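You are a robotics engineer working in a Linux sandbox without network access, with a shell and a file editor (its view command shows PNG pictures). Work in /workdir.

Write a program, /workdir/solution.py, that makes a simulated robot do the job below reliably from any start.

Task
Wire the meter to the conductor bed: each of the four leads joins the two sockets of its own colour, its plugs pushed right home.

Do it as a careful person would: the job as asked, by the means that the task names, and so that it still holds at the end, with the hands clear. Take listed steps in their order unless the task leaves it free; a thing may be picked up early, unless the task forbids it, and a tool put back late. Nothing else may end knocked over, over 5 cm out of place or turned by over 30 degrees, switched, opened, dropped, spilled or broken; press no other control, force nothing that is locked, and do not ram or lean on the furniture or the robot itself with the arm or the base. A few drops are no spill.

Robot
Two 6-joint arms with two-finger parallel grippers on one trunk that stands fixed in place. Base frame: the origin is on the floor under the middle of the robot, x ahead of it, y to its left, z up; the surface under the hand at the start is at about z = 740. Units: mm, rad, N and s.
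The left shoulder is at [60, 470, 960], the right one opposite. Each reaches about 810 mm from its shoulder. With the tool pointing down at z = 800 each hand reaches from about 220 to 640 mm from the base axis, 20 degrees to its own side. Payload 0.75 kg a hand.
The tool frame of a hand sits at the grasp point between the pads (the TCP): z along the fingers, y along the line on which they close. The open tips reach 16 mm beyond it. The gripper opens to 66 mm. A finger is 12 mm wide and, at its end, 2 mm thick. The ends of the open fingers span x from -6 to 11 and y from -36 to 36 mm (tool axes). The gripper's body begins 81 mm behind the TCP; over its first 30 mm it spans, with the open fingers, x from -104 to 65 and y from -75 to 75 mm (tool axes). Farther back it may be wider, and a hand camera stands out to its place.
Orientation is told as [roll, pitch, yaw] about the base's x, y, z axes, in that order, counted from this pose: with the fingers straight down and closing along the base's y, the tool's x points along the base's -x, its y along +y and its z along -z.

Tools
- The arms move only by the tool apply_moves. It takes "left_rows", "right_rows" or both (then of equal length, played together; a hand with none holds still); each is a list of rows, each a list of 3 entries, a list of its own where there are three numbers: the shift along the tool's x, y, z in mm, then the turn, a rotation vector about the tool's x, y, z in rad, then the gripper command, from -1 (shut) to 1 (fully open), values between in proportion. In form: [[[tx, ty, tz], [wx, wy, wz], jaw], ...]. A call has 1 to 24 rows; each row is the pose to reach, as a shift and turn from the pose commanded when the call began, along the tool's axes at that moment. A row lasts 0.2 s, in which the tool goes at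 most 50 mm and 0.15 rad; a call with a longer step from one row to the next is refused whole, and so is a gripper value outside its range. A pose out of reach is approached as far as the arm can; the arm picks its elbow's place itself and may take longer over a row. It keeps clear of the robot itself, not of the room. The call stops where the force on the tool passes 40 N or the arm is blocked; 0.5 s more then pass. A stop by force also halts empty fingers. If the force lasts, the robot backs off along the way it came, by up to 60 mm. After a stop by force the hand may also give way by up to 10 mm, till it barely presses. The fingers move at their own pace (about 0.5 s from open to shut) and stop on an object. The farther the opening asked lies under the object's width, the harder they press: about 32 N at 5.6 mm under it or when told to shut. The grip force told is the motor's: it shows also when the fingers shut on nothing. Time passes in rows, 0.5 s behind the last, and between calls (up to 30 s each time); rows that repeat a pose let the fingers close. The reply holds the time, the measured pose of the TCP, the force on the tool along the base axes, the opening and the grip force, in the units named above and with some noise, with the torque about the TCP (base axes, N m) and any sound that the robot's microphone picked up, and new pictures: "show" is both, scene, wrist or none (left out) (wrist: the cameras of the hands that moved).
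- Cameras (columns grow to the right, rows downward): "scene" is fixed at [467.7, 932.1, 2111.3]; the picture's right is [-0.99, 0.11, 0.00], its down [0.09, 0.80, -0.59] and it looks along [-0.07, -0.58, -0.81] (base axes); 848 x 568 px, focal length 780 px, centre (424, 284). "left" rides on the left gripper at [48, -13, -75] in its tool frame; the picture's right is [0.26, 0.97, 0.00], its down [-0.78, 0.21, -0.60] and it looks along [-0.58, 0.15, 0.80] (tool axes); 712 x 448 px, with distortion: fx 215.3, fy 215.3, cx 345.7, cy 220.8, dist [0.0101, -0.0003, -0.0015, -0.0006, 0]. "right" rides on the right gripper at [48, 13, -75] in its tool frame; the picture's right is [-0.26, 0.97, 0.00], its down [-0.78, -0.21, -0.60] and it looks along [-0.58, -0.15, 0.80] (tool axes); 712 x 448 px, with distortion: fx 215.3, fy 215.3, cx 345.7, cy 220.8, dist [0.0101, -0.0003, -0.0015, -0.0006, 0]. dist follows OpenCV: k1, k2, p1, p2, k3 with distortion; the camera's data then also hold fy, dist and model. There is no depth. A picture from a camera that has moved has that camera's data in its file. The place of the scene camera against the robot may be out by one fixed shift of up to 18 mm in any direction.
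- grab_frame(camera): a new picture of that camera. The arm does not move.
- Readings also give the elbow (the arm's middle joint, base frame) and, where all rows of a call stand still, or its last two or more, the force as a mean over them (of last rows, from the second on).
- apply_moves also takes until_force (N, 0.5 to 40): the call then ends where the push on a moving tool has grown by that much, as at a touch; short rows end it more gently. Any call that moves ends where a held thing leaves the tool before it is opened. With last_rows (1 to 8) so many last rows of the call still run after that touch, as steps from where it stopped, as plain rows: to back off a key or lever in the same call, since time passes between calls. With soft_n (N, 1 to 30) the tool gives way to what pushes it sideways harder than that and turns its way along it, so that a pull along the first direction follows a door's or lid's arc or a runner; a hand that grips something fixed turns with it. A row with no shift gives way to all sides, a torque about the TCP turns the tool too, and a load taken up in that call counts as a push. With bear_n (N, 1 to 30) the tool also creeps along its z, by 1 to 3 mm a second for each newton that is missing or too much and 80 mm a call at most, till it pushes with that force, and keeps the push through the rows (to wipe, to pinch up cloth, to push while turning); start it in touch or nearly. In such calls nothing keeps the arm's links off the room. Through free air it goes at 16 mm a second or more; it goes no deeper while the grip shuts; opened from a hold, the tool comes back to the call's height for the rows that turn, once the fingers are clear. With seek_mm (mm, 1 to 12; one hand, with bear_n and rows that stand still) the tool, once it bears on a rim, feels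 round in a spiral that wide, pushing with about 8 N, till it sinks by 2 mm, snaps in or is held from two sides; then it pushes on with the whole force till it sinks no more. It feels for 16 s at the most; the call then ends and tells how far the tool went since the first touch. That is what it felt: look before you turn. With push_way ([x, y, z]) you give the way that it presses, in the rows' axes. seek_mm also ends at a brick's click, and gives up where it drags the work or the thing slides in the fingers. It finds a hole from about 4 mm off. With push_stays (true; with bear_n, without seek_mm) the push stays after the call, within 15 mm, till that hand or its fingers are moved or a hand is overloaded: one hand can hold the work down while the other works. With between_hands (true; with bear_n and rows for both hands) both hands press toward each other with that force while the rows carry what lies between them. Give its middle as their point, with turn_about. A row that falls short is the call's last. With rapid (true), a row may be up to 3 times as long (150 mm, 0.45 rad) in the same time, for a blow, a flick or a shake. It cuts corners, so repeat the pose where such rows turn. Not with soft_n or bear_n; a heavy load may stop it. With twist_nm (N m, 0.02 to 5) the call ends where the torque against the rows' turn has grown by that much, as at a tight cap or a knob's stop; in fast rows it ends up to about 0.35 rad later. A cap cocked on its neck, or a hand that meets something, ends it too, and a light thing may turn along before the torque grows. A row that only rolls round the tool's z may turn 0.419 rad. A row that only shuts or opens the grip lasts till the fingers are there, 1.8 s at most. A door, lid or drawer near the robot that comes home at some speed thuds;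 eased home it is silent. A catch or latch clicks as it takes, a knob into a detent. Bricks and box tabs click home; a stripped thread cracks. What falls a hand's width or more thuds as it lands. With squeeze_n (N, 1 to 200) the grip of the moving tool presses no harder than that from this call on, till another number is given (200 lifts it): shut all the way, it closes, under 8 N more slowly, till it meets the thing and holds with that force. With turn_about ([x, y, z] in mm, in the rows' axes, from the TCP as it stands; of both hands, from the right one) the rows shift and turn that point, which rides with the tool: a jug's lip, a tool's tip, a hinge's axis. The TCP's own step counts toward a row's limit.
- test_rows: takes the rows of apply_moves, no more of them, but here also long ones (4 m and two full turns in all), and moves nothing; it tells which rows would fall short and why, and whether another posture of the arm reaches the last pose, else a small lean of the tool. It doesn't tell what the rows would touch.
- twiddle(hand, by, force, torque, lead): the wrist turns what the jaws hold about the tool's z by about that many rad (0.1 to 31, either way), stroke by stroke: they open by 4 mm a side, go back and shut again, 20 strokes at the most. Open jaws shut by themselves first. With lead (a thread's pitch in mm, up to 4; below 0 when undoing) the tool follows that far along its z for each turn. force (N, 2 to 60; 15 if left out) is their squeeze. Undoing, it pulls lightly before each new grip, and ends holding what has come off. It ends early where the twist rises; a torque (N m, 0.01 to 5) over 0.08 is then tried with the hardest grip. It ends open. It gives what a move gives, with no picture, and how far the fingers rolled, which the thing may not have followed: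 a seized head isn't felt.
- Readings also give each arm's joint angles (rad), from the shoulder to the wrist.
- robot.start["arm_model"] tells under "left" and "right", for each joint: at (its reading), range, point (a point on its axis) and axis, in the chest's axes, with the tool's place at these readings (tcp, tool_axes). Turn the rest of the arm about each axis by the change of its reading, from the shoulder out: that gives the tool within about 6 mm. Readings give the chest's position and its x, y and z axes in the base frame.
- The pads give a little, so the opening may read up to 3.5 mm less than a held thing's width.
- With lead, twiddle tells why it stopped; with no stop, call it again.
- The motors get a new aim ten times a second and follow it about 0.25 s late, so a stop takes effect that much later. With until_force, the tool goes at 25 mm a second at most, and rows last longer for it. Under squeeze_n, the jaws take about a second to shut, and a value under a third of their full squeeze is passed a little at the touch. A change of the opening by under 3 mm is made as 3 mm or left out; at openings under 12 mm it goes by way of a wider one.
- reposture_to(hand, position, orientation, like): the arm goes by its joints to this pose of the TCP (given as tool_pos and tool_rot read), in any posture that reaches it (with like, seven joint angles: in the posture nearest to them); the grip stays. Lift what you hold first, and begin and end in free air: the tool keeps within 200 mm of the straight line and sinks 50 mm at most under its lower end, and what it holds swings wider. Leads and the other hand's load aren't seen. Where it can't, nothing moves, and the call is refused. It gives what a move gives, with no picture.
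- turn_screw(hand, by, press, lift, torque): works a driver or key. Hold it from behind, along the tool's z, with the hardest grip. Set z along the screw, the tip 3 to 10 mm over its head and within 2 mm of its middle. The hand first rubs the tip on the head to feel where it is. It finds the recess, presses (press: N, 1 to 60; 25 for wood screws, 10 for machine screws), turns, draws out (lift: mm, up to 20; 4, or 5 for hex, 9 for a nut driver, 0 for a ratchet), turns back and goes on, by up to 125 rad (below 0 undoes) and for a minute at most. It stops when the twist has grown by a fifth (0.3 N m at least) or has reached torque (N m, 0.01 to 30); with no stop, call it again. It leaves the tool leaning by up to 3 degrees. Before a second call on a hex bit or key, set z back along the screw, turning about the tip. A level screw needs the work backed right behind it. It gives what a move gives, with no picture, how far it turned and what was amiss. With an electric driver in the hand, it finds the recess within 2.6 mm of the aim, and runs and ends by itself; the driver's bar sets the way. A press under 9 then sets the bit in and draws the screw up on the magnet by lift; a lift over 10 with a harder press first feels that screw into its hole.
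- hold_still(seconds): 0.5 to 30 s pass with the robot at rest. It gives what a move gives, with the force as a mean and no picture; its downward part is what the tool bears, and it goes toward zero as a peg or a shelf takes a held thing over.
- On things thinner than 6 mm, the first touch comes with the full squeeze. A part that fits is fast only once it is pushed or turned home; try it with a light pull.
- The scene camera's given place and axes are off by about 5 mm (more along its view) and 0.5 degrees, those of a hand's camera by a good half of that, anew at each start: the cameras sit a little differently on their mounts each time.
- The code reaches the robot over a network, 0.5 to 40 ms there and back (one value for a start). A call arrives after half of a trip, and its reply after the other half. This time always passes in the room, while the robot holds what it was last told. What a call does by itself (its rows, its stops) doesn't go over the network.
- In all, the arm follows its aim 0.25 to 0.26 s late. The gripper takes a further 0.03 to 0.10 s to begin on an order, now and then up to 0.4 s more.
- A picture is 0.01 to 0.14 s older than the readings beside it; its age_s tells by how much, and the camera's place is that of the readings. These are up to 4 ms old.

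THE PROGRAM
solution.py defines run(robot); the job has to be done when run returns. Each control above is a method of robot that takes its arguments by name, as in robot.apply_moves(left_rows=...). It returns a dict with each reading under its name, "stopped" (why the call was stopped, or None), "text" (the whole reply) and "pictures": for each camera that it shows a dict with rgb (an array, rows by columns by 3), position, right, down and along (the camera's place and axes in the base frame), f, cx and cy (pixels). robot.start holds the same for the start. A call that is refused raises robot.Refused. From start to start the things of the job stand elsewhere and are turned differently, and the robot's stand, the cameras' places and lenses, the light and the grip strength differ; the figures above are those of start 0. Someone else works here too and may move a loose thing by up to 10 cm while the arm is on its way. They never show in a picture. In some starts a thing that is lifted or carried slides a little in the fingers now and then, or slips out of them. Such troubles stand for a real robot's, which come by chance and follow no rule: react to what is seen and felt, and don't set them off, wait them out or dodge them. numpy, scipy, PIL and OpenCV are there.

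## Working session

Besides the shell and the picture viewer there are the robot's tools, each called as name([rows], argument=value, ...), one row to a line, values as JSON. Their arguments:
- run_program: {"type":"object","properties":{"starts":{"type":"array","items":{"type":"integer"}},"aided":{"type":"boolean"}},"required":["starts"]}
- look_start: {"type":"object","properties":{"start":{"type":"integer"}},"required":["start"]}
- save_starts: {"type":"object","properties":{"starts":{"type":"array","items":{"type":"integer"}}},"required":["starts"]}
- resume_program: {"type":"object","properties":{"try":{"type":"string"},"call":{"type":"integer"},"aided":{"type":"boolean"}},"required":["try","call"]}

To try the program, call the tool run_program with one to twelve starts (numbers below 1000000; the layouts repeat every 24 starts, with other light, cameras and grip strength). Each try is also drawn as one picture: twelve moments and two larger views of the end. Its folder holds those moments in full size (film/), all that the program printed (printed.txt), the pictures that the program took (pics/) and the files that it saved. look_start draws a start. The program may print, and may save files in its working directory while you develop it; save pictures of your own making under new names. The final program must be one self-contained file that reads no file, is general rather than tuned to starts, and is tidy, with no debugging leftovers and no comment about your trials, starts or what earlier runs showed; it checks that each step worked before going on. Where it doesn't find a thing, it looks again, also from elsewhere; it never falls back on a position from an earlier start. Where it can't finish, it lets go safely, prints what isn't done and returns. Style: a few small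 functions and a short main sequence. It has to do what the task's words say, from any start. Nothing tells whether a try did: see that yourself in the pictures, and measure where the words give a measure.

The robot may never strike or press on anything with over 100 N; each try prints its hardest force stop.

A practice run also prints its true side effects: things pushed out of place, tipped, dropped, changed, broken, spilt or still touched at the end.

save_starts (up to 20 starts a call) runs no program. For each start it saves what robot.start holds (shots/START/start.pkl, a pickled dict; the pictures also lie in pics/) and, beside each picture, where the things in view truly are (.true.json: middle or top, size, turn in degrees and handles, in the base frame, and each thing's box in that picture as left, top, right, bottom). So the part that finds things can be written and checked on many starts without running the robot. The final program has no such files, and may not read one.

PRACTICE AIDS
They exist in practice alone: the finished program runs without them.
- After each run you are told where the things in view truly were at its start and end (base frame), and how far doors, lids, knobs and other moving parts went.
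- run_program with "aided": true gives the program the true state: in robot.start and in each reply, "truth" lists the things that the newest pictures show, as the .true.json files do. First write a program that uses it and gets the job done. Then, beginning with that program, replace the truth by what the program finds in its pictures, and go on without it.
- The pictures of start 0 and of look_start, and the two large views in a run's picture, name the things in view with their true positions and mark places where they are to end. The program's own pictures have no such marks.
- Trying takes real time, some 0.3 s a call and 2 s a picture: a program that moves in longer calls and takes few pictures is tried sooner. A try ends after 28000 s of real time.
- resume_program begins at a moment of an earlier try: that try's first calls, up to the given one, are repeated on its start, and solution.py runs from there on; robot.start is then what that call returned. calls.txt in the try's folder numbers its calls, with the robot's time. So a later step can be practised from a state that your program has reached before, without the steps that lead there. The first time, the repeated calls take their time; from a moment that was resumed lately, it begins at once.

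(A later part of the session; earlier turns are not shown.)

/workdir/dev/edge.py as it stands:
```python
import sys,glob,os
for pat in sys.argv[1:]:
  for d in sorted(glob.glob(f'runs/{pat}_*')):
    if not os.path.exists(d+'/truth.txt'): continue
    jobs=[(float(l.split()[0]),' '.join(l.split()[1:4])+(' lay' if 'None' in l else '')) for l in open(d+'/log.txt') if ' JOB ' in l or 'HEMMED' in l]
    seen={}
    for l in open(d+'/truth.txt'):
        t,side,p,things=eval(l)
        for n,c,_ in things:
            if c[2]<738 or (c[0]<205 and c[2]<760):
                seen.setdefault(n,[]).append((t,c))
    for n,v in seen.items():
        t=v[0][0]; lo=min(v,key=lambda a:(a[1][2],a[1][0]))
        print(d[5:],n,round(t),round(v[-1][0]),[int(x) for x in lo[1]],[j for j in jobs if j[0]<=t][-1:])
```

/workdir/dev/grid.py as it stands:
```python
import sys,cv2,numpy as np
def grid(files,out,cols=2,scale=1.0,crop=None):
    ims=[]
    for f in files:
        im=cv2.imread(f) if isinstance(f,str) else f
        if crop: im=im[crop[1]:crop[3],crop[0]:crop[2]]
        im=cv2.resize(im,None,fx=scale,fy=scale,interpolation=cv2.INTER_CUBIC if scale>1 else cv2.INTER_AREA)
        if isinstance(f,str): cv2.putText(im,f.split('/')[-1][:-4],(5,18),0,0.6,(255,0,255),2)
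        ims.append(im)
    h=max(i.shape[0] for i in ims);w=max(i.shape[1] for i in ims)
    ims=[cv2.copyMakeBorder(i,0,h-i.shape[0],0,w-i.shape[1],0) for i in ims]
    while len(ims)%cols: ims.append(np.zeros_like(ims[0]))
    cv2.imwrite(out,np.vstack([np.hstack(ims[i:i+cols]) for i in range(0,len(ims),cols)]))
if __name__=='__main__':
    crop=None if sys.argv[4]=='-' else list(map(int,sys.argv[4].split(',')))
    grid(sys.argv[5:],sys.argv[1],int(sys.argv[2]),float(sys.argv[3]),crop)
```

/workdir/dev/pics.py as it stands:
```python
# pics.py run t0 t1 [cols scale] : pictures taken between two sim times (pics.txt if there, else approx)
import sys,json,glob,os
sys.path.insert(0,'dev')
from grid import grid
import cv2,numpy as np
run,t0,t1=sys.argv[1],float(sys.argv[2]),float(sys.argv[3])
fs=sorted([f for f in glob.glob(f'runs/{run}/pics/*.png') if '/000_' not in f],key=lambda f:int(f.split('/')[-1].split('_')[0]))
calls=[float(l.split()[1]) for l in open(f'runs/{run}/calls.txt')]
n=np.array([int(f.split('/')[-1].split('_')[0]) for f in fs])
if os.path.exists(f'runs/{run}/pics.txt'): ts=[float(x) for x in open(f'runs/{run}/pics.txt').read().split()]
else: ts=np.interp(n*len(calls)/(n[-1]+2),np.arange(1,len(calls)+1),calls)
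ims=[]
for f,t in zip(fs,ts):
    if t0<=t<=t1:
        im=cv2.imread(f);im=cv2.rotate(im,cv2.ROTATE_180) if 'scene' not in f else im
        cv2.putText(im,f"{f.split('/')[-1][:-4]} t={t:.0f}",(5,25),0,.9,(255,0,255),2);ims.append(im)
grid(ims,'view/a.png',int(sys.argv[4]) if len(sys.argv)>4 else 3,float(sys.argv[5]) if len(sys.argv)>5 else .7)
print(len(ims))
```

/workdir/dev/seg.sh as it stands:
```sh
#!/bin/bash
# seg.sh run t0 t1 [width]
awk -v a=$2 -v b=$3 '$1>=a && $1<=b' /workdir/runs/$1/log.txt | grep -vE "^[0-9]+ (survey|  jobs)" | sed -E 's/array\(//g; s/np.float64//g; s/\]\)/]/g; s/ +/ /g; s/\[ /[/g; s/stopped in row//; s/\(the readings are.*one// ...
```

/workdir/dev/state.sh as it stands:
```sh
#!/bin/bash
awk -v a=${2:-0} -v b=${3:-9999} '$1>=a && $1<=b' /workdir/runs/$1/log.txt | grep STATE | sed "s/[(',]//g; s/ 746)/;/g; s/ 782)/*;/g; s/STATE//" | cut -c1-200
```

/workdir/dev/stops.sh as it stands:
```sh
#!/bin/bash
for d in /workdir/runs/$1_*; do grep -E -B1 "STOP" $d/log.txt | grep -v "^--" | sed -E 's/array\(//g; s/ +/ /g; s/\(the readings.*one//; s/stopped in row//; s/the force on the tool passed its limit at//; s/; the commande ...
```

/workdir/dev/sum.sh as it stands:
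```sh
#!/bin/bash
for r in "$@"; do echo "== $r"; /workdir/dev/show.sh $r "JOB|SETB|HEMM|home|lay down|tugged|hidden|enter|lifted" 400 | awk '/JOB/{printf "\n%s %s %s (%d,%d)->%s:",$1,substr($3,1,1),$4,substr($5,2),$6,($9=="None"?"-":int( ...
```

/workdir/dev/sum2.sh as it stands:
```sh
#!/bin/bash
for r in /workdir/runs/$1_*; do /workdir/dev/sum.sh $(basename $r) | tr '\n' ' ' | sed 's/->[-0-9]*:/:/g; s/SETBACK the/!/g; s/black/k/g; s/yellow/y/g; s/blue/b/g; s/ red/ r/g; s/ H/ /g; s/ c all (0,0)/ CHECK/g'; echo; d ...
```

run_program(starts=[121,130,145,169,139,163,131,132,133,141,142,143], aided=true)

```text
start 121: the program ran to its end; ended at 750 s after 378 calls; force stops 4, the hardest at 54 N; side effects: none; picture: runs/051_start121/film.png
truly, at the start (base frame, mm): blue meter lead middle [289.0, 219.0, 747.0]; blue banana plug middle [351.0, 75.0, 746.0], turned -44.0 degrees; blue banana plug middle [396.0, 104.0, 746.0], turned 179.0 degrees; red meter lead middle [333.0, 288.0, 743.0]; red banana plug middle [246.0, 155.0, 746.0], turned 38.0 degrees; red banana plug middle [295.0, 134.0, 746.0], turned 131.0 degrees; black meter lead middle [433.0, -275.0, 743.0]; black banana plug middle [353.0, -148.0, 746.0], turned -3.0 degrees; black banana plug middle [397.0, -117.0, 746.0], turned -102.0 degrees; yellow meter lead middle [234.0, -146.0, 743.0]; yellow banana plug middle [247.0, 13.0, 746.0], turned -78.0 degrees; yellow banana plug middle [299.0, -1.0, 746.0], turned -44.0 degrees
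truly, at the end (base frame, mm): blue meter lead middle [378.0, 1.0, 764.0]; blue banana plug middle [467.0, -180.0, 782.0], turned -109.0 degrees; blue banana plug middle [467.0, 25.0, 782.0], turned -102.0 degrees; red meter lead middle [385.0, 204.0, 761.0]; red banana plug middle [467.0, 380.0, 782.0], turned -93.0 degrees; red banana plug middle [467.0, 124.0, 782.0], turned -113.0 degrees; black meter lead middle [330.0, -141.0, 754.0]; black banana plug middle [467.0, -25.0, 782.0], turned 111.0 degrees; black banana plug middle [467.0, -280.0, 782.0], turned 95.0 degrees; yellow meter lead middle [321.0, 176.0, 755.0]; yellow banana plug middle [467.0, 280.0, 782.0], turned -103.0 degrees; yellow banana plug middle [467.0, 75.0, 782.0], turned -112.0 degrees

start 130: the program ran to its end; ended at 957 s after 470 calls; force stops 0; side effects: none; picture: runs/051_start130/film.png
truly, at the start (base frame, mm): blue meter lead middle [345.0, 146.0, 743.0]; blue banana plug middle [325.0, -15.0, 746.0], turned 43.0 degrees; blue banana plug middle [374.0, 7.0, 746.0], turned 178.0 degrees; red meter lead middle [291.0, 216.0, 743.0]; red banana plug middle [243.0, 64.0, 746.0], turned 73.0 degrees; red banana plug middle [297.0, 57.0, 746.0], turned 69.0 degrees; black meter lead middle [410.0, -199.0, 743.0]; black banana plug middle [391.0, -90.0, 746.0], turned -9.0 degrees; black banana plug middle [433.0, -56.0, 746.0], turned -64.0 degrees; yellow meter lead middle [351.0, -313.0, 743.0]; yellow banana plug middle [331.0, -156.0, 746.0], turned -66.0 degrees; yellow banana plug middle [385.0, -158.0, 746.0], turned -17.0 degrees
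truly, at the end (base frame, mm): blue meter lead middle [380.0, -99.0, 761.0]; blue banana plug middle [517.0, -230.0, 782.0], turned 76.0 degrees; blue banana plug middle [517.0, -25.0, 782.0], turned 90.0 degrees; red meter lead middle [391.0, 238.0, 759.0]; red banana plug middle [517.0, 75.0, 782.0], turned 92.0 degrees; red banana plug middle [517.0, 330.0, 782.0], turned -92.0 degrees; black meter lead middle [463.0, -241.0, 772.0]; black banana plug middle [517.0, -330.0, 782.0], turned 90.0 degrees; black banana plug middle [517.0, -75.0, 782.0], turned 100.0 degrees; yellow meter lead middle [392.0, 123.0, 756.0]; yellow banana plug middle [517.0, 25.0, 782.0], turned -91.0 degrees; yellow banana plug middle [517.0, 230.0, 782.0], turned 91.0 degrees

start 145: the program ran to its end; ended at 980 s after 492 calls; force stops 0; side effects: none; picture: runs/051_start145/film.png
truly, at the start (base frame, mm): blue meter lead middle [289.0, 219.0, 747.0]; blue banana plug middle [351.0, 75.0, 746.0], turned -44.0 degrees; blue banana plug middle [396.0, 104.0, 746.0], turned 179.0 degrees; red meter lead middle [333.0, 288.0, 743.0]; red banana plug middle [246.0, 155.0, 746.0], turned 38.0 degrees; red banana plug middle [295.0, 134.0, 746.0], turned 131.0 degrees; black meter lead middle [433.0, -275.0, 743.0]; black banana plug middle [353.0, -148.0, 746.0], turned -3.0 degrees; black banana plug middle [397.0, -117.0, 746.0], turned -102.0 degrees; yellow meter lead middle [234.0, -146.0, 743.0]; yellow banana plug middle [247.0, 13.0, 746.0], turned -78.0 degrees; yellow banana plug middle [299.0, -1.0, 746.0], turned -44.0 degrees
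truly, at the end (base frame, mm): blue meter lead middle [366.0, -10.0, 756.0]; blue banana plug middle [467.0, -180.0, 782.0], turned 91.0 degrees; blue banana plug middle [467.0, 25.0, 782.0], turned -128.0 degrees; red meter lead middle [400.0, 201.0, 761.0]; red banana plug middle [467.0, 380.0, 782.0], turned -93.0 degrees; red banana plug middle [467.0, 125.0, 782.0], turned 90.0 degrees; black meter lead middle [351.0, -152.0, 758.0]; black banana plug middle [467.0, -280.0, 782.0], turned 92.0 degrees; black banana plug middle [467.0, -25.0, 782.0], turned 126.0 degrees; yellow meter lead middle [332.0, 157.0, 755.0]; yellow banana plug middle [467.0, 280.0, 782.0], turned -103.0 degrees; yellow banana plug middle [467.0, 75.0, 782.0], turned -110.0 degrees

start 169: the program ran to its end; ended at 822 s after 412 calls; force stops 3, the hardest at 43 N; side effects: none; picture: runs/051_start169/film.png
truly, at the start (base frame, mm): blue meter lead middle [289.0, 219.0, 747.0]; blue banana plug middle [351.0, 75.0, 746.0], turned -44.0 degrees; blue banana plug middle [396.0, 104.0, 746.0], turned 179.0 degrees; red meter lead middle [333.0, 288.0, 743.0]; red banana plug middle [246.0, 155.0, 746.0], turned 38.0 degrees; red banana plug middle [295.0, 134.0, 746.0], turned 131.0 degrees; black meter lead middle [433.0, -275.0, 743.0]; black banana plug middle [353.0, -148.0, 746.0], turned -3.0 degrees; black banana plug middle [397.0, -117.0, 746.0], turned -102.0 degrees; yellow meter lead middle [234.0, -146.0, 743.0]; yellow banana plug middle [247.0, 13.0, 746.0], turned -78.0 degrees; yellow banana plug middle [299.0, -1.0, 746.0], turned -44.0 degrees
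truly, at the end (base frame, mm): blue meter lead middle [371.0, -10.0, 766.0]; blue banana plug middle [467.0, 25.0, 782.0], turned -103.0 degrees; blue banana plug middle [467.0, -180.0, 782.0], turned 93.0 degrees; red meter lead middle [372.0, 189.0, 763.0]; red banana plug middle [467.0, 379.0, 782.0], turned -92.0 degrees; red banana plug middle [467.0, 125.0, 782.0], turned -91.0 degrees; black meter lead middle [351.0, -152.0, 756.0]; black banana plug middle [467.0, -280.0, 782.0], turned 99.0 degrees; black banana plug middle [467.0, -25.0, 782.0], turned 101.0 degrees; yellow meter lead middle [343.0, 153.0, 761.0]; yellow banana plug middle [467.0, 75.0, 782.0], turned -113.0 degrees; yellow banana plug middle [467.0, 280.0, 782.0], turned -99.0 degrees

start 139: the program ran to its end; ended at 1506 s after 748 calls; force stops 1, the hardest at 40 N; side effects: none; picture: runs/051_start139/film.png
truly, at the start (base frame, mm): blue meter lead middle [363.0, 361.0, 743.0]; blue banana plug middle [291.0, 215.0, 746.0], turned -109.0 degrees; blue banana plug middle [361.0, 202.0, 746.0], turned -7.0 degrees; red meter lead middle [287.0, 295.0, 743.0]; red banana plug middle [266.0, 138.0, 746.0], turned 25.0 degrees; red banana plug middle [320.0, 139.0, 746.0], turned 162.0 degrees; black meter lead middle [446.0, -228.0, 743.0]; black banana plug middle [387.0, -95.0, 746.0], turned 1.0 degrees; black banana plug middle [433.0, -66.0, 746.0], turned -115.0 degrees; yellow meter lead middle [331.0, -109.0, 743.0]; yellow banana plug middle [242.0, 16.0, 746.0], turned -24.0 degrees; yellow banana plug middle [286.0, 47.0, 746.0], turned -21.0 degrees
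truly, at the end (base frame, mm): blue meter lead middle [421.0, 9.0, 766.0]; blue banana plug middle [467.0, -130.0, 782.0], turned -91.0 degrees; blue banana plug middle [467.0, 75.0, 782.0], turned -90.0 degrees; red meter lead middle [359.0, 307.0, 756.0]; red banana plug middle [467.0, 430.0, 782.0], turned -91.0 degrees; red banana plug middle [467.0, 175.0, 782.0], turned -106.0 degrees; black meter lead middle [354.0, -106.0, 755.0]; black banana plug middle [467.0, -230.0, 782.0], turned 97.0 degrees; black banana plug middle [467.0, 25.0, 782.0], turned -105.0 degrees; yellow meter lead middle [342.0, 184.0, 768.0]; yellow banana plug middle [467.0, 330.0, 782.0], turned 91.0 degrees; yellow banana plug middle [467.0, 125.0, 782.0], turned 90.0 degrees

start 163: the program ran to its end; ended at 1657 s after 771 calls; force stops 0; side effects: none; picture: runs/051_start163/film.png
truly, at the start (base frame, mm): blue meter lead middle [363.0, 361.0, 743.0]; blue banana plug middle [291.0, 215.0, 746.0], turned -109.0 degrees; blue banana plug middle [361.0, 202.0, 746.0], turned -7.0 degrees; red meter lead middle [287.0, 295.0, 743.0]; red banana plug middle [266.0, 138.0, 746.0], turned 25.0 degrees; red banana plug middle [320.0, 139.0, 746.0], turned 162.0 degrees; black meter lead middle [446.0, -228.0, 743.0]; black banana plug middle [387.0, -95.0, 746.0], turned 1.0 degrees; black banana plug middle [433.0, -66.0, 746.0], turned -115.0 degrees; yellow meter lead middle [331.0, -109.0, 743.0]; yellow banana plug middle [242.0, 16.0, 746.0], turned -24.0 degrees; yellow banana plug middle [286.0, 47.0, 746.0], turned -21.0 degrees
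truly, at the end (base frame, mm): blue meter lead middle [386.0, 52.0, 763.0]; blue banana plug middle [467.0, -130.0, 782.0], turned -92.0 degrees; blue banana plug middle [467.0, 75.0, 782.0], turned -124.0 degrees; red meter lead middle [351.0, 275.0, 772.0]; red banana plug middle [467.0, 430.0, 782.0], turned -90.0 degrees; red banana plug middle [467.0, 175.0, 782.0], turned -82.0 degrees; black meter lead middle [331.0, -85.0, 755.0]; black banana plug middle [467.0, 25.0, 782.0], turned -106.0 degrees; black banana plug middle [467.0, -230.0, 782.0], turned 116.0 degrees; yellow meter lead middle [362.0, 201.0, 762.0]; yellow banana plug middle [467.0, 330.0, 782.0], turned 92.0 degrees; yellow banana plug middle [467.0, 125.0, 782.0], turned -124.0 degrees

start 131: the program ran to its end; ended at 867 s after 425 calls; force stops 1, the hardest at 40 N; side effects: none; picture: runs/051_start131/film.png
truly, at the start (base frame, mm): blue meter lead middle [401.0, 219.0, 743.0]; blue banana plug middle [465.0, 74.0, 746.0], turned 19.0 degrees; blue banana plug middle [510.0, 103.0, 746.0], turned -167.0 degrees; red meter lead middle [375.0, 210.0, 745.0]; red banana plug middle [272.0, 88.0, 746.0], turned -36.0 degrees; red banana plug middle [316.0, 64.0, 746.0], turned -23.0 degrees; black meter lead middle [515.0, -270.0, 783.0]; black banana plug middle [407.0, -174.0, 746.0], turned -139.0 degrees; black banana plug middle [451.0, -141.0, 746.0], turned 23.0 degrees; yellow meter lead middle [339.0, -199.0, 743.0]; yellow banana plug middle [339.0, -40.0, 746.0], turned -87.0 degrees; yellow banana plug middle [392.0, -49.0, 746.0], turned -37.0 degrees
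truly, at the end (base frame, mm): blue meter lead middle [391.0, -167.0, 758.0]; blue banana plug middle [517.0, -75.0, 782.0], turned -91.0 degrees; blue banana plug middle [517.0, -280.0, 782.0], turned 55.0 degrees; red meter lead middle [457.0, 149.0, 761.0]; red banana plug middle [517.0, 25.0, 782.0], turned 92.0 degrees; red banana plug middle [517.0, 280.0, 782.0], turned -89.0 degrees; black meter lead middle [378.0, -239.0, 758.0]; black banana plug middle [517.0, -380.0, 782.0], turned 89.0 degrees; black banana plug middle [517.0, -125.0, 782.0], turned 9.0 degrees; yellow meter lead middle [371.0, 72.0, 755.0]; yellow banana plug middle [517.0, 180.0, 782.0], turned 158.0 degrees; yellow banana plug middle [517.0, -25.0, 782.0], turned -93.0 degrees

start 132: the program ran to its end; ended at 765 s after 378 calls; force stops 0; side effects: none; picture: runs/051_start132/film.png
truly, at the start (base frame, mm): blue meter lead middle [327.0, 162.0, 743.0]; blue banana plug middle [319.0, 3.0, 746.0], turned 51.0 degrees; blue banana plug middle [372.0, 10.0, 746.0], turned 176.0 degrees; red meter lead middle [319.0, 291.0, 743.0]; red banana plug middle [264.0, 136.0, 746.0], turned 99.0 degrees; red banana plug middle [310.0, 140.0, 746.0], turned -148.0 degrees; black meter lead middle [474.0, -108.0, 743.0]; black banana plug middle [420.0, 37.0, 746.0], turned -29.0 degrees; black banana plug middle [471.0, 54.0, 746.0], turned -112.0 degrees; yellow meter lead middle [302.0, -259.0, 743.0]; yellow banana plug middle [251.0, -109.0, 746.0], turned -55.0 degrees; yellow banana plug middle [304.0, -100.0, 746.0], turned -21.0 degrees
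truly, at the end (base frame, mm): blue meter lead middle [390.0, -124.0, 757.0]; blue banana plug middle [517.0, -25.0, 782.0], turned 89.0 degrees; blue banana plug middle [517.0, -230.0, 782.0], turned -87.0 degrees; red meter lead middle [398.0, 205.0, 756.0]; red banana plug middle [517.0, 330.0, 782.0], turned -92.0 degrees; red banana plug middle [517.0, 75.0, 782.0], turned 97.0 degrees; black meter lead middle [406.0, -206.0, 756.0]; black banana plug middle [517.0, -330.0, 782.0], turned -91.0 degrees; black banana plug middle [517.0, -75.0, 782.0], turned -89.0 degrees; yellow meter lead middle [390.0, 125.0, 756.0]; yellow banana plug middle [517.0, 25.0, 782.0], turned -91.0 degrees; yellow banana plug middle [517.0, 230.0, 782.0], turned -91.0 degrees

start 133: the program ran to its end; ended at 685 s after 338 calls; force stops 0; side effects: none; picture: runs/051_start133/film.png
truly, at the start (base frame, mm): blue meter lead middle [473.0, 243.0, 743.0]; blue banana plug middle [387.0, 118.0, 746.0], turned 54.0 degrees; blue banana plug middle [431.0, 86.0, 746.0], turned 91.0 degrees; red meter lead middle [280.0, 163.0, 743.0]; red banana plug middle [323.0, 10.0, 746.0], turned 107.0 degrees; red banana plug middle [372.0, 33.0, 746.0], turned 103.0 degrees; black meter lead middle [400.0, -254.0, 743.0]; black banana plug middle [370.0, -97.0, 746.0], turned -45.0 degrees; black banana plug middle [424.0, -96.0, 746.0], turned -132.0 degrees; yellow meter lead middle [239.0, -226.0, 743.0]; yellow banana plug middle [252.0, -67.0, 746.0], turned -80.0 degrees; yellow banana plug middle [304.0, -81.0, 746.0], turned -44.0 degrees
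truly, at the end (base frame, mm): blue meter lead middle [402.0, -69.0, 760.0]; blue banana plug middle [517.0, -230.0, 782.0], turned -91.0 degrees; blue banana plug middle [517.0, -25.0, 782.0], turned 90.0 degrees; red meter lead middle [391.0, 203.0, 757.0]; red banana plug middle [517.0, 330.0, 782.0], turned -91.0 degrees; red banana plug middle [517.0, 75.0, 782.0], turned 165.0 degrees; black meter lead middle [378.0, -211.0, 764.0]; black banana plug middle [517.0, -75.0, 782.0], turned 89.0 degrees; black banana plug middle [517.0, -330.0, 782.0], turned 92.0 degrees; yellow meter lead middle [402.0, 130.0, 755.0]; yellow banana plug middle [517.0, 25.0, 782.0], turned 99.0 degrees; yellow banana plug middle [517.0, 230.0, 782.0], turned 94.0 degrees

start 141: the program ran to its end; ended at 901 s after 443 calls; force stops 2, the hardest at 40 N; side effects: none; picture: runs/051_start141/film.png
truly, at the start (base frame, mm): blue meter lead middle [295.0, 239.0, 745.0]; blue banana plug middle [368.0, 99.0, 746.0], turned -126.0 degrees; blue banana plug middle [413.0, 129.0, 746.0], turned -145.0 degrees; red meter lead middle [260.0, 234.0, 743.0]; red banana plug middle [250.0, 79.0, 746.0], turned 26.0 degrees; red banana plug middle [310.0, 78.0, 746.0], turned 5.0 degrees; black meter lead middle [436.0, -204.0, 743.0]; black banana plug middle [396.0, -50.0, 746.0], turned -41.0 degrees; black banana plug middle [450.0, -45.0, 746.0], turned -128.0 degrees; yellow meter lead middle [390.0, -343.0, 743.0]; yellow banana plug middle [286.0, -222.0, 746.0], turned -33.0 degrees; yellow banana plug middle [333.0, -194.0, 746.0], turned 1.0 degrees
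truly, at the end (base frame, mm): blue meter lead middle [371.0, -110.0, 757.0]; blue banana plug middle [517.0, -230.0, 782.0], turned -88.0 degrees; blue banana plug middle [517.0, -25.0, 782.0], turned -94.0 degrees; red meter lead middle [391.0, 175.0, 789.0]; red banana plug middle [517.0, 330.0, 782.0], turned -92.0 degrees; red banana plug middle [517.0, 75.0, 782.0], turned 124.0 degrees; black meter lead middle [392.0, -220.0, 778.0]; black banana plug middle [517.0, -75.0, 782.0], turned 87.0 degrees; black banana plug middle [517.0, -330.0, 782.0], turned 88.0 degrees; yellow meter lead middle [380.0, 132.0, 774.0]; yellow banana plug middle [517.0, 25.0, 782.0], turned -91.0 degrees; yellow banana plug middle [517.0, 230.0, 782.0], turned -90.0 degrees

start 142: the program ran to its end; ended at 949 s after 477 calls; force stops 0; side effects: none; picture: runs/051_start142/film.png
truly, at the start (base frame, mm): blue meter lead middle [477.0, 247.0, 743.0]; blue banana plug middle [419.0, 104.0, 746.0], turned 90.0 degrees; blue banana plug middle [470.0, 85.0, 746.0], turned 98.0 degrees; red meter lead middle [325.0, 222.0, 743.0]; red banana plug middle [291.0, 66.0, 746.0], turned 79.0 degrees; red banana plug middle [345.0, 64.0, 746.0], turned 75.0 degrees; black meter lead middle [437.0, -254.0, 743.0]; black banana plug middle [395.0, -103.0, 746.0], turned 4.0 degrees; black banana plug middle [449.0, -92.0, 746.0], turned -136.0 degrees; yellow meter lead middle [384.0, -351.0, 743.0]; yellow banana plug middle [291.0, -212.0, 746.0], turned -20.0 degrees; yellow banana plug middle [345.0, -207.0, 746.0], turned 11.0 degrees
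truly, at the end (base frame, mm): blue meter lead middle [393.0, -182.0, 759.0]; blue banana plug middle [517.0, -280.0, 782.0], turned 90.0 degrees; blue banana plug middle [517.0, -75.0, 782.0], turned 63.0 degrees; red meter lead middle [378.0, 150.0, 754.0]; red banana plug middle [517.0, 25.0, 782.0], turned 94.0 degrees; red banana plug middle [517.0, 280.0, 782.0], turned -91.0 degrees; black meter lead middle [389.0, -266.0, 774.0]; black banana plug middle [517.0, -125.0, 782.0], turned 72.0 degrees; black banana plug middle [517.0, -380.0, 782.0], turned 90.0 degrees; yellow meter lead middle [389.0, 75.0, 757.0]; yellow banana plug middle [517.0, -25.0, 782.0], turned -92.0 degrees; yellow banana plug middle [517.0, 180.0, 782.0], turned -108.0 degrees

start 143: the program ran to its end; ended at 754 s after 375 calls; force stops 3, the hardest at 40 N; side effects: none; picture: runs/051_start143/film.png
truly, at the start (base frame, mm): blue meter lead middle [368.0, 273.0, 743.0]; blue banana plug middle [390.0, 113.0, 746.0], turned 19.0 degrees; blue banana plug middle [447.0, 135.0, 746.0], turned 24.0 degrees; red meter lead middle [352.0, 296.0, 745.0]; red banana plug middle [273.0, 157.0, 746.0], turned -17.0 degrees; red banana plug middle [320.0, 142.0, 746.0], turned -106.0 degrees; black meter lead middle [306.0, -250.0, 743.0]; black banana plug middle [359.0, -100.0, 746.0], turned -75.0 degrees; black banana plug middle [406.0, -126.0, 746.0], turned -162.0 degrees; yellow meter lead middle [272.0, -140.0, 743.0]; yellow banana plug middle [315.0, 13.0, 746.0], turned -89.0 degrees; yellow banana plug middle [364.0, -10.0, 746.0], turned -55.0 degrees
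truly, at the end (base frame, mm): blue meter lead middle [405.0, -67.0, 759.0]; blue banana plug middle [517.0, -230.0, 782.0], turned -92.0 degrees; blue banana plug middle [517.0, -25.0, 782.0], turned 90.0 degrees; red meter lead middle [445.0, 131.0, 766.0]; red banana plug middle [517.0, 330.0, 782.0], turned -94.0 degrees; red banana plug middle [517.0, 75.0, 782.0], turned 94.0 degrees; black meter lead middle [377.0, -206.0, 755.0]; black banana plug middle [517.0, -75.0, 782.0], turned -100.0 degrees; black banana plug middle [517.0, -330.0, 782.0], turned 90.0 degrees; yellow meter lead middle [388.0, 120.0, 760.0]; yellow banana plug middle [517.0, 25.0, 782.0], turned -90.0 degrees; yellow banana plug middle [517.0, 230.0, 782.0], turned 102.0 degrees
```

```bash
cd /workdir; dev/sum2.sh 051; dev/stops.sh 051; python3 dev/edge.py 051; cat runs/051_*/printed.txt
```

```text
== 051_start121  57 l r (235,150): e T 120 l b (402,108): e T 172 l y (248,21): e T 232 r k (396,-110): ! move was stopped; 266 l r (279,94): e T 325 l y (390,-17): e F T 403 r b (376,36): ! move was stopped; 434 r k (353,-142): e T 489 r k (431,-106): e T 540 l b (384,53): lay 571 r b (322,-13): e T 614 CHECK: F F F F F F F F 
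== 051_start130  55 l r (246,60): e T 115 l r (297,52): e e T 194 r b (334,-18): ! plug is not where it was seen; 220 r y (336,-144): e T 274 l b (379,49): e T 331 r k (439,-47): lay 374 r k (315,-48): e T 427 l b (524,231): EM^^^^ e T 513 r y (446,-212): lay 541 r k (434,-93): e e T 615 l y (331,-10): e T hidden b [195.08 114.4 746.2 ] [-0.97 -0.26 ; 697 l b (127,96): EM^^^^ e T 772 r b (358,-218): e T 818 CHECK: F F F F F F F F 
== 051_start131  56 l r (268,70): e T 119 l r (320,43): e T 179 r k (455,-136): ! plug has shifted in the fingers; 234 r k (298,-83): e T 290 r k (416,-152): e T 344 r y (402,-53): e T 396 l y (428,44): e T 451 l b (472,59): lay 479 r b (369,-53): e T 558 l b (588,71): EM^^^^ e T 658 r b (336,-201): e F T 729 CHECK: F F F F F F F F 
== 051_start132  55 l r (272,135): e T 122 r b (322,-14): ! plug has shifted in the fingers; 172 l r (302,114): e T 227 r k (470,47): EM 246 r b (427,-34): EM 272 r y (258,-113): e T 324 l y (370,-142): e e T 404 r k (419,25): e e T 476 r k (406,-157): e T 532 l b (415,-26): e T 584 r b (454,0): e T 627 CHECK: F F F F F F F F 
== 051_start133  55 l r (330,33): e T 115 r y (252,-33): e T 177 l y (479,-21): e T 232 r k (435,-66): e T 293 r k (352,-70): e T 346 l b (456,119): e T 412 l r (367,73): e T 467 l b (338,19): lay 498 r b (363,-40): e T 546 CHECK: F F F F F F F F 
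== 051_start139  54 l r (268,125): e T 117 l y (237,15): e e T 198 r k (432,-44): ! plug has shifted in the fingers; 252 r k (385,-4): e T 305 r k (375,-86): e e F T 388 l y (424,105): ! plug has shifted in the fingers; 430 l r (323,161): e T 488 l y (348,45): e F T 563 l b (277,197): e T hidden b [456.4 148.28 746.2 ] [0.26 -0.97 -; 645 l b (474,80): EM ! plug does not show in its socket; hidden b [456.4 150.48 746.2 ] [0.26 -0.97 -; 694 l b (474,82): EM ! plug does not show in its socket; hidden b [455.7 149.38 746.2 ] [0.26 -0.97 -; 742 l b (473,81): EM ! plug does not show in its socket; hidden b [455.7 148.78 746.2 ] [0.26 -0.97 -; 790 l b (473,81): EM ! plug does not show in its socket; hidden b [456.2 147.18 746.2 ] [0.26 -0.97 -; 839 CHECK: F F F F F F F F F hidden b [456.1 135.68 746.2 ] [0.26 -0.97 -; 1076 l b (474,68): EM^ ! move was stopped; 1126 r b (377,53): lay 1156 r b (310,21): e T 1204 l b (479,98): EM^^^^ e T 1288 r b (287,-197): lay 1317 l b (266,-73): e T 1366 CHECK: F F F F F F F F 
== 051_start141  55 l r (251,65): e T 117 r y (297,-243): e T 175 l r (310,67): e T 235 l b (418,89): ! plug has shifted in the fingers; 277 r k (456,-59): e T 332 r k (377,-71): e T 389 r b (285,40): lay 417 r b (454,-35): EM 432 r y (407,-183): EM^^^^ e F T 538 l y (370,188): e T 585 r b (348,-67): e T 636 l b (383,188): EM^^^^ e T 722 r b (413,-25): e T 761 CHECK: F F F F F F F F 
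== 051_start142  55 r y (291,-204): e T 115 l r (296,49): e T 173 l r (468,20): e T 224 r k (468,-97): e e T 301 r k (387,-107): e T 353 r y (415,-207): lay 380 r y (392,-131): lay 408 r y (386,-136): lay 436 l b (479,80): lay 477 r b (447,60): e ! plug has shifted in the fingers; 536 r b (352,33): e F T 606 r b (385,-83): e T 660 r y (372,-162): EM^^^^ e T 734 r y (352,-171): lay 761 l y (330,-144): e T 805 CHECK: F F F F F F F F 
== 051_start143  55 l r (276,156): e e T 135 r k (416,-127): e F T 213 l r (345,146): e T 271 r k (371,-105): e T F 350 r y (322,9): e T 399 l y (461,-5): e T 455 l b (446,144): e T 516 r b (344,0): lay 548 r b (317,-127): e F T 615 CHECK: F F F F F F F F 
== 051_start145  55 l r (240,149): e T 120 l y (238,18): lay 153 r k (396,-109): lay 198 l y (300,54): e T 254 l b (388,169): e T 304 r b (360,88): e T 361 l r (287,105): ! plug is not where it was seen; 388 l r (468,110): lay 421 l y (394,-32): e T 468 l r (311,24): e T 518 r k (370,-52): EM 532 l k (371,-49): EM ! fingers missed the cord; 604 r k (392,-69): EM tug 632 r k (406,20): e T 678 r k (404,-124): EM^^^^ e F T 788 r k (359,-219): e e T 845 CHECK: F F F F F F F F 
== 051_start163  54 l y (235,39): e T 120 l r (265,157): e T 180 r k (432,-72): ! move was stopped; 222 l y (368,73): e T 272 l b (360,187): e T 328 l r (325,135): e T 383 l b (217,223): lay 418 r b (323,7): e T 469 r k (391,-75): EM 487 r k (438,-44): EM SETBACK no piece of the cord can be gripped; 514 r k (391,-75): EM SETBACK no piece of the cord can be gripped; 542 r k (439,-44): EM SETBACK no piece of the cord can be gripped; 558 r k (391,-75): EM SETBACK no piece of the cord can be gripped; 575 r k (439,-45): EM SETBACK no piece of the cord can be gripped; 602 r k (390,-75): EM SETBACK no piece of the cord can be gripped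; 657 r k (399,-117): EM hidden k [454.02 -326.62 746.2 ] [0.71 -0.7; 713 r k (503,-376): EM SETBACK no piece of the cord can be gripped; 768 r k (399,-117): EM SETBACK no piece of the cord can be gripped; 832 r k (399,-117): EM SETBACK no piece of the cord can be gripped; 885 r k (399,-117): EM SETBACK no piece of the cord can be gripped; hidden k [453.32 -326.62 746.2 ] [0.71 -0.7; 948 r k (502,-376): EM SETBACK no piece of the cord can be gripped; hidden k [450.65 -326.39 746.2 ] [0.61 -0.7; 1005 r k (493,-381): EM SETBACK no piece of the cord can be gripped; hidden k [454.92 -327.52 746.2 ] [0.71 -0.7; 1061 r k (504,-377): EM SETBACK no piece of the cord can be gripped; hidden k [455.12 -328.12 746.2 ] [0.71 -0.7; 1116 CHECK: F F F F F F 1247 r k (434,-73): EM 1266 r k (382,-75): EM 1283 r k (430,-44): EM SETBACK no piece of the cord can be gripped; 1310 r k (382,-74): EM SETBACK no piece of the cord can be gripped; 1337 r k (430,-44): EM tug 1370 r k (341,-43): e e T 1437 l k (457,-49): lay 1472 r k (355,-20): e T 1521 CHECK: F F F F F F F F 
== 051_start169  55 l r (238,148): e T 116 l b (405,107): e T 170 l r (284,131): e T 231 l y (247,17): e T 289 r k (398,-110): lay 330 l y (425,43): EM^^^^ e T 411 l y (232,218): e T 468 r k (385,-39): e T 518 l b (443,146): lay 559 r b (301,21): lay 592 r b (302,-76): e T 643 r k (393,-122): e T 688 CHECK: F F F F F F F F 
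121 76 down 5.5 [ 0.78 -1.38 -1.41] [0.2, 3.9, 19.3] | 78 STOP  1 (left hand):  54 N  [251.8 170.4 762.1]
121 250 down -3.5 [-0.42 -1.43 7.68] [-18.5, -18.2, 22.9] | 251 STOP  2 (right hand):  40 N  [ 402.4 -125.4 768. ]
121 367 STOP  5 (left hand):  40 N  [450.7 83.3 790.1] | 371 STOP  17 (left hand):  40 N  [451.4 83.1 790.2]
121 422 shut [2.95 0.3 2.68] 10.6 27.4 | 423 STOP  3 (right hand): the held thing left the tool [353.4 62.3 772.8]
131 300 down 5.5 [ 1.18 -0.54 -1.81] [-4.2, -4.2, 18.7] | 301 STOP  1 (right hand):  40 N  [ 397.3 -169.5 759.2]
139 1108 lifted [334.8 81.8 932.9] 11.6 [5.1, -1.4, -10.9] [[366, 84, 928], [467, 77, 747]] | 1110 STOP  5 (left hand):  40 N  [345.1 111.1 949.6]
143 333 STOP  5 (right hand):  40 N  [502.6 -73.4 794. ] | 335 STOP  6 (right hand):  40 N  [502.6 -73.3 794. ]
163 207 shut [ 3.02 1.59 -3.05] 10.2 32.6 | 208 STOP  3 (right hand): the held thing left the tool [415.4 -88.7 768.9]
169 75 down 5.5 [-0.02 -0.09 -1.97] [-7.7, 13.5, 24.6] | 75 STOP  1 (left hand):  43 N  [256. 169.4 763.1]
169 131 down 5.5 [-0.97 -1.31 -1.78] [-4.2, 5.4, 18.8] | 131 STOP  1 (left hand):  40 N  [332.6 115.6 759.6]
169 577 lay down [ 290. -130. 746.2] | 582 STOP  1 (right hand):  40 N  [ 293.1 -131. 759.8]
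051_start130 blu 530 721 [187, 69, 537] [(513.0, 'JOB right yellow lay')]
051_start139 bla 265 265 [203, -72, 744] [(252.0, 'JOB right black')]
051_start142 blu 548 548 [204, -73, 739] [(536.0, 'JOB right blue')]
051_start145 yel 142 217 [163, -29, 736] [(120.0, 'JOB left yellow')]
```

```bash
cd /workdir; dev/seg.sh 051_start163 180 222 200; echo; dev/seg.sh 051_start163 465 600 200; dev/state.sh 051_start163 100 1500 | cut -c1-170
```

```text
180 STATE [('blu', 294, 222, 747), ('blu', 361, 202, 746), ('red', 467, 430, 782), ('red', 319, 150, 747), ('bla', 387, -95, 746), ('bla', 433, -66, 746), ('yel', 467, 330, 782), ('yel', 360, 86, 746)
180 JOB right black [432.93 -72.86 746.2 ] -> [470.99 22.21 787. ]
193 again 60 [([418. , -52.75, 753.45], 122, [0.84, 0.79, 0. , 1.24]), ([376.38, -76.13, 727.95], 125, [0.53, 0.66, 0. , 0.73])] ([433.0, -66.0, 746.0], 90, -115.0)
193 grip 81.50 [8. -30.] room 12 0.0
196 again 24 [([422.66, -65.61, 760.39], 115, [0.72, 0.99, 0. , 1.05])] ([433.0, -66.0, 746.0], 90, -115.0)
198 again 24 [([421.77, -58.65, 757.8 ], 118, [0.57, 0.97, 0. , 0.97])] ([433.0, -66.0, 746.0], 90, -115.0)
200 down -3.5 [1.42 0.89 3.95] [-3.2, -3.3, 3.1]
201 down -0.5 [-1.08 -1.91 -1.05] [1.0, 1.2, 4.4]
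202 down 2.5 [1.02 1.09 -1.45] [-6.0, -6.5, 5.0]
203 down 5.5 [0.52 0.49 -3.05] [0.5, -1.1, 5.5]
205 down 5.5 [1.62 0.69 -4.05] [-3.3, -4.4, 4.1]
207 shut [3.02 1.59 -3.05] 10.2 32.6
208 STOP  3 (right hand): the held thing left the tool [415.4 -88.7 768.9]
208 SETBACK the move was stopped
222 STATE [('blu', 294, 222, 747), ('blu', 361, 202, 746), ('red', 467, 430, 782), ('red', 319, 150, 747), ('bla', 387, -95, 746), ('bla', 433, -65, 746), ('yel', 467, 330, 782), ('yel', 360, 86, 746)
222 JOB left yellow [368.19 73.37 746.2 ] -> [471.97 122.3 785.46]

469 STATE [('blu', 467, -130, 782), ('blu', 467, 75, 782), ('red', 467, 430, 782), ('red', 467, 175, 782), ('bla', 387, -95, 746), ('bla', 433, -65, 746), ('yel', 467, 330, 782), ('yel', 467, 125, 782
469 JOB right black [391.45 -75.66 746.2 ] -> [470.99 22.21 787. ]
477 again 60 [([388.16, -85.41, 745.09], 121, [1. , 0.96, 0. , 1.18]), ([436.46, -56.62, 748.02], 118, [0.98, 0.9 , 0. , 1.06])] ([387.0, -95.0, 746.0], 90, 1.0)
477 grip 77.80 [22. -20.] room -4 0.0
477 HEMMED
487 STATE [('blu', 467, -130, 782), ('blu', 467, 75, 782), ('red', 467, 430, 782), ('red', 467, 175, 782), ('bla', 387, -95, 746), ('bla', 433, -65, 746), ('yel', 467, 330, 782), ('yel', 467, 125, 782
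487 JOB right black [438.95 -44.77 746.2 ] -> [470.99 22.21 787. ]
494 again 60 [([382.98, -80.12, 746.84], 122, [1. , 1. , 0. , 1.37]), ([430.46, -50.13, 749.87], 119, [0.98, 0.94, 0. , 1.27])] ([433.0, -65.0, 746.0], 90, -111.0)
494 grip 109.38 [8. -20.] room -5 0.0
494 HEMMED
501 piece 34 []
502 piece 32 []
504 piece 32 []
504 SETBACK no piece of the cord can be gripped
514 STATE [('blu', 467, -130, 782), ('blu', 467, 75, 782), ('red', 467, 430, 782), ('red', 467, 175, 782), ('bla', 387, -95, 746), ('bla', 433, -65, 746), ('yel', 467, 330, 782), ('yel', 467, 125, 782
514 JOB right black [391.22 -75.77 746.2 ] -> [470.99 22.21 787. ]
521 again 60 [([388.15, -84.98, 744.48], 121, [1. , 0.98, 0. , 1.2 ]), ([436.56, -56.3 , 747.6 ], 118, [0.96, 0.93, 0. , 1.02])] ([387.0, -95.0, 746.0], 90, 1.0)
521 grip 76.84 [22. -20.] room -4 0.0
521 HEMMED
528 piece 36 []
530 piece 36 []
532 piece 36 []
532 SETBACK no piece of the cord can be gripped
542 STATE [('blu', 467, -130, 782), ('blu', 467, 75, 782), ('red', 467, 430, 782), ('red', 467, 175, 782), ('bla', 387, -95, 746), ('bla', 433, -65, 746), ('yel', 467, 330, 782), ('yel', 467, 125, 782
542 JOB right black [439.05 -44.66 746.2 ] -> [470.99 22.21 787. ]
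542 HEMMED
545 piece 32 []
546 piece 28 []
548 piece 30 []
548 SETBACK no piece of the cord can be gripped
558 STATE [('blu', 467, -130, 782), ('blu', 467, 75, 782), ('red', 467, 430, 782), ('red', 467, 175, 782), ('bla', 387, -95, 746), ('bla', 433, -65, 746), ('yel', 467, 330, 782), ('yel', 467, 125, 782
558 JOB right black [391.29 -75.73 746.2 ] -> [470.99 22.21 787. ]
558 HEMMED
562 piece 36 []
563 piece 34 []
565 piece 34 []
565 SETBACK no piece of the cord can be gripped
575 STATE [('blu', 467, -130, 782), ('blu', 467, 75, 782), ('red', 467, 430, 782), ('red', 467, 175, 782), ('bla', 387, -95, 746), ('bla', 433, -65, 746), ('yel', 467, 330, 782), ('yel', 467, 125, 782
575 JOB right black [439.07 -45.66 746.2 ] -> [470.99 22.21 787. ]
582 again 60 [([383.04, -80.29, 746.77], 122, [1. , 1. , 0. , 1.39]), ([430.73, -50.23, 749.81], 119, [0.98, 0.96, 0. , 1.36])] ([433.0, -65.0, 746.0], 90, -111.0)
582 grip 109.59 [22. -30.] room -9 0.0
582 HEMMED
589 piece 32 []
590 piece 32 []
592 piece 30 []
592 SETBACK no piece of the cord can be gripped
120  [blu 291 215; blu 361 202; red 268 139; red 320 139; bla 387 -95; bla 433 -66; yel 467 330*; yel 408 86;]
180  [blu 294 222 747) blu 361 202; red 467 430*; red 319 150 747) bla 387 -95; bla 433 -66; yel 467 330*; yel 360 86;]
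222  [blu 294 222 747) blu 361 202; red 467 430*; red 319 150 747) bla 387 -95; bla 433 -65; yel 467 330*; yel 360 86;]
272  [blu 294 222 747) blu 361 202; red 467 430*; red 319 150; bla 387 -95; bla 433 -65; yel 467 330*; yel 467 125*;]
328  [blu 273 228; blu 467 75*; red 467 430*; red 319 150; bla 387 -95; bla 433 -65; yel 467 330*; yel 467 125*;]
383  [blu 218 237 747) blu 467 75*; red 467 430*; red 467 175*; bla 387 -95; bla 433 -65; yel 467 330*; yel 467 125*;]
418  [blu 310 21 747) blu 467 75*; red 467 430*; red 467 175*; bla 387 -95; bla 433 -65; yel 467 330*; yel 467 125*;]
469  [blu 467 -130*; blu 467 75*; red 467 430*; red 467 175*; bla 387 -95; bla 433 -65; yel 467 330*; yel 467 125*;]
487  [blu 467 -130*; blu 467 75*; red 467 430*; red 467 175*; bla 387 -95; bla 433 -65; yel 467 330*; yel 467 125*;]
514  [blu 467 -130*; blu 467 75*; red 467 430*; red 467 175*; bla 387 -95; bla 433 -65; yel 467 330*; yel 467 125*;]
542  [blu 467 -130*; blu 467 75*; red 467 430*; red 467 175*; bla 387 -95; bla 433 -65; yel 467 330*; yel 467 125*;]
558  [blu 467 -130*; blu 467 75*; red 467 430*; red 467 175*; bla 387 -95; bla 433 -65; yel 467 330*; yel 467 125*;]
575  [blu 467 -130*; blu 467 75*; red 467 430*; red 467 175*; bla 387 -95; bla 433 -65; yel 467 330*; yel 467 125*;]
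602  [blu 467 -130*; blu 467 75*; red 467 430*; red 467 175*; bla 387 -95; bla 433 -65; yel 467 330*; yel 467 125*;]
629  [blu 467 -130*; blu 467 75*; red 467 430*; red 467 175*; bla 387 -95; bla 433 -65; yel 467 330*; yel 467 125*;]
684  [blu 467 -130*; blu 467 75*; red 467 430*; red 467 175*; bla 387 -95; bla 433 -65; yel 467 330*; yel 467 125*;]
740  [blu 467 -130*; blu 467 75*; red 467 430*; red 467 175*; bla 387 -95; bla 433 -65; yel 467 330*; yel 467 125*;]
804  [blu 467 -130*; blu 467 75*; red 467 430*; red 467 175*; bla 387 -95; bla 433 -65; yel 467 330*; yel 467 125*;]
857  [blu 467 -130*; blu 467 75*; red 467 430*; red 467 175*; bla 387 -95; bla 433 -65; yel 467 330*; yel 467 125*;]
919  [blu 467 -130*; blu 467 75*; red 467 430*; red 467 175*; bla 387 -95; bla 433 -65; yel 467 330*; yel 467 125*;]
977  [blu 467 -130*; blu 467 75*; red 467 430*; red 467 175*; bla 387 -95; bla 433 -65; yel 467 330*; yel 467 125*;]
1032  [blu 467 -130*; blu 467 75*; red 467 430*; red 467 175*; bla 387 -95; bla 433 -65; yel 467 330*; yel 467 125*;]
1087  [blu 467 -130*; blu 467 75*; red 467 430*; red 467 175*; bla 387 -95; bla 433 -65; yel 467 330*; yel 467 125*;]
1266  [blu 467 -130*; blu 467 75*; red 467 430*; red 467 175*; bla 387 -95; bla 433 -65; yel 467 330*; yel 467 125*;]
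1283  [blu 467 -130*; blu 467 75*; red 467 430*; red 467 175*; bla 387 -95; bla 433 -65; yel 467 330*; yel 467 125*;]
1310  [blu 467 -130*; blu 467 75*; red 467 430*; red 467 175*; bla 387 -95; bla 433 -65; yel 467 330*; yel 467 125*;]
1337  [blu 467 -130*; blu 467 75*; red 467 430*; red 467 175*; bla 387 -95; bla 433 -65; yel 467 330*; yel 467 125*;]
1370  [blu 466 -130*; blu 467 75*; red 467 430*; red 467 175*; bla 346 -64; bla 433 -64; yel 467 330*; yel 467 125*;]
1437  [blu 466 -130*; blu 467 75*; red 467 430*; red 467 175*; bla 467 25*; bla 446 -66; yel 467 330*; yel 467 125*;]
1472  [blu 466 -130*; blu 467 75*; red 467 430*; red 467 175*; bla 467 25*; bla 344 -8; yel 467 330*; yel 467 125*;]
```

```bash
cd /workdir; python3 dev/pics.py 051_start163 469 515 3 0.7
```

```text
12
```

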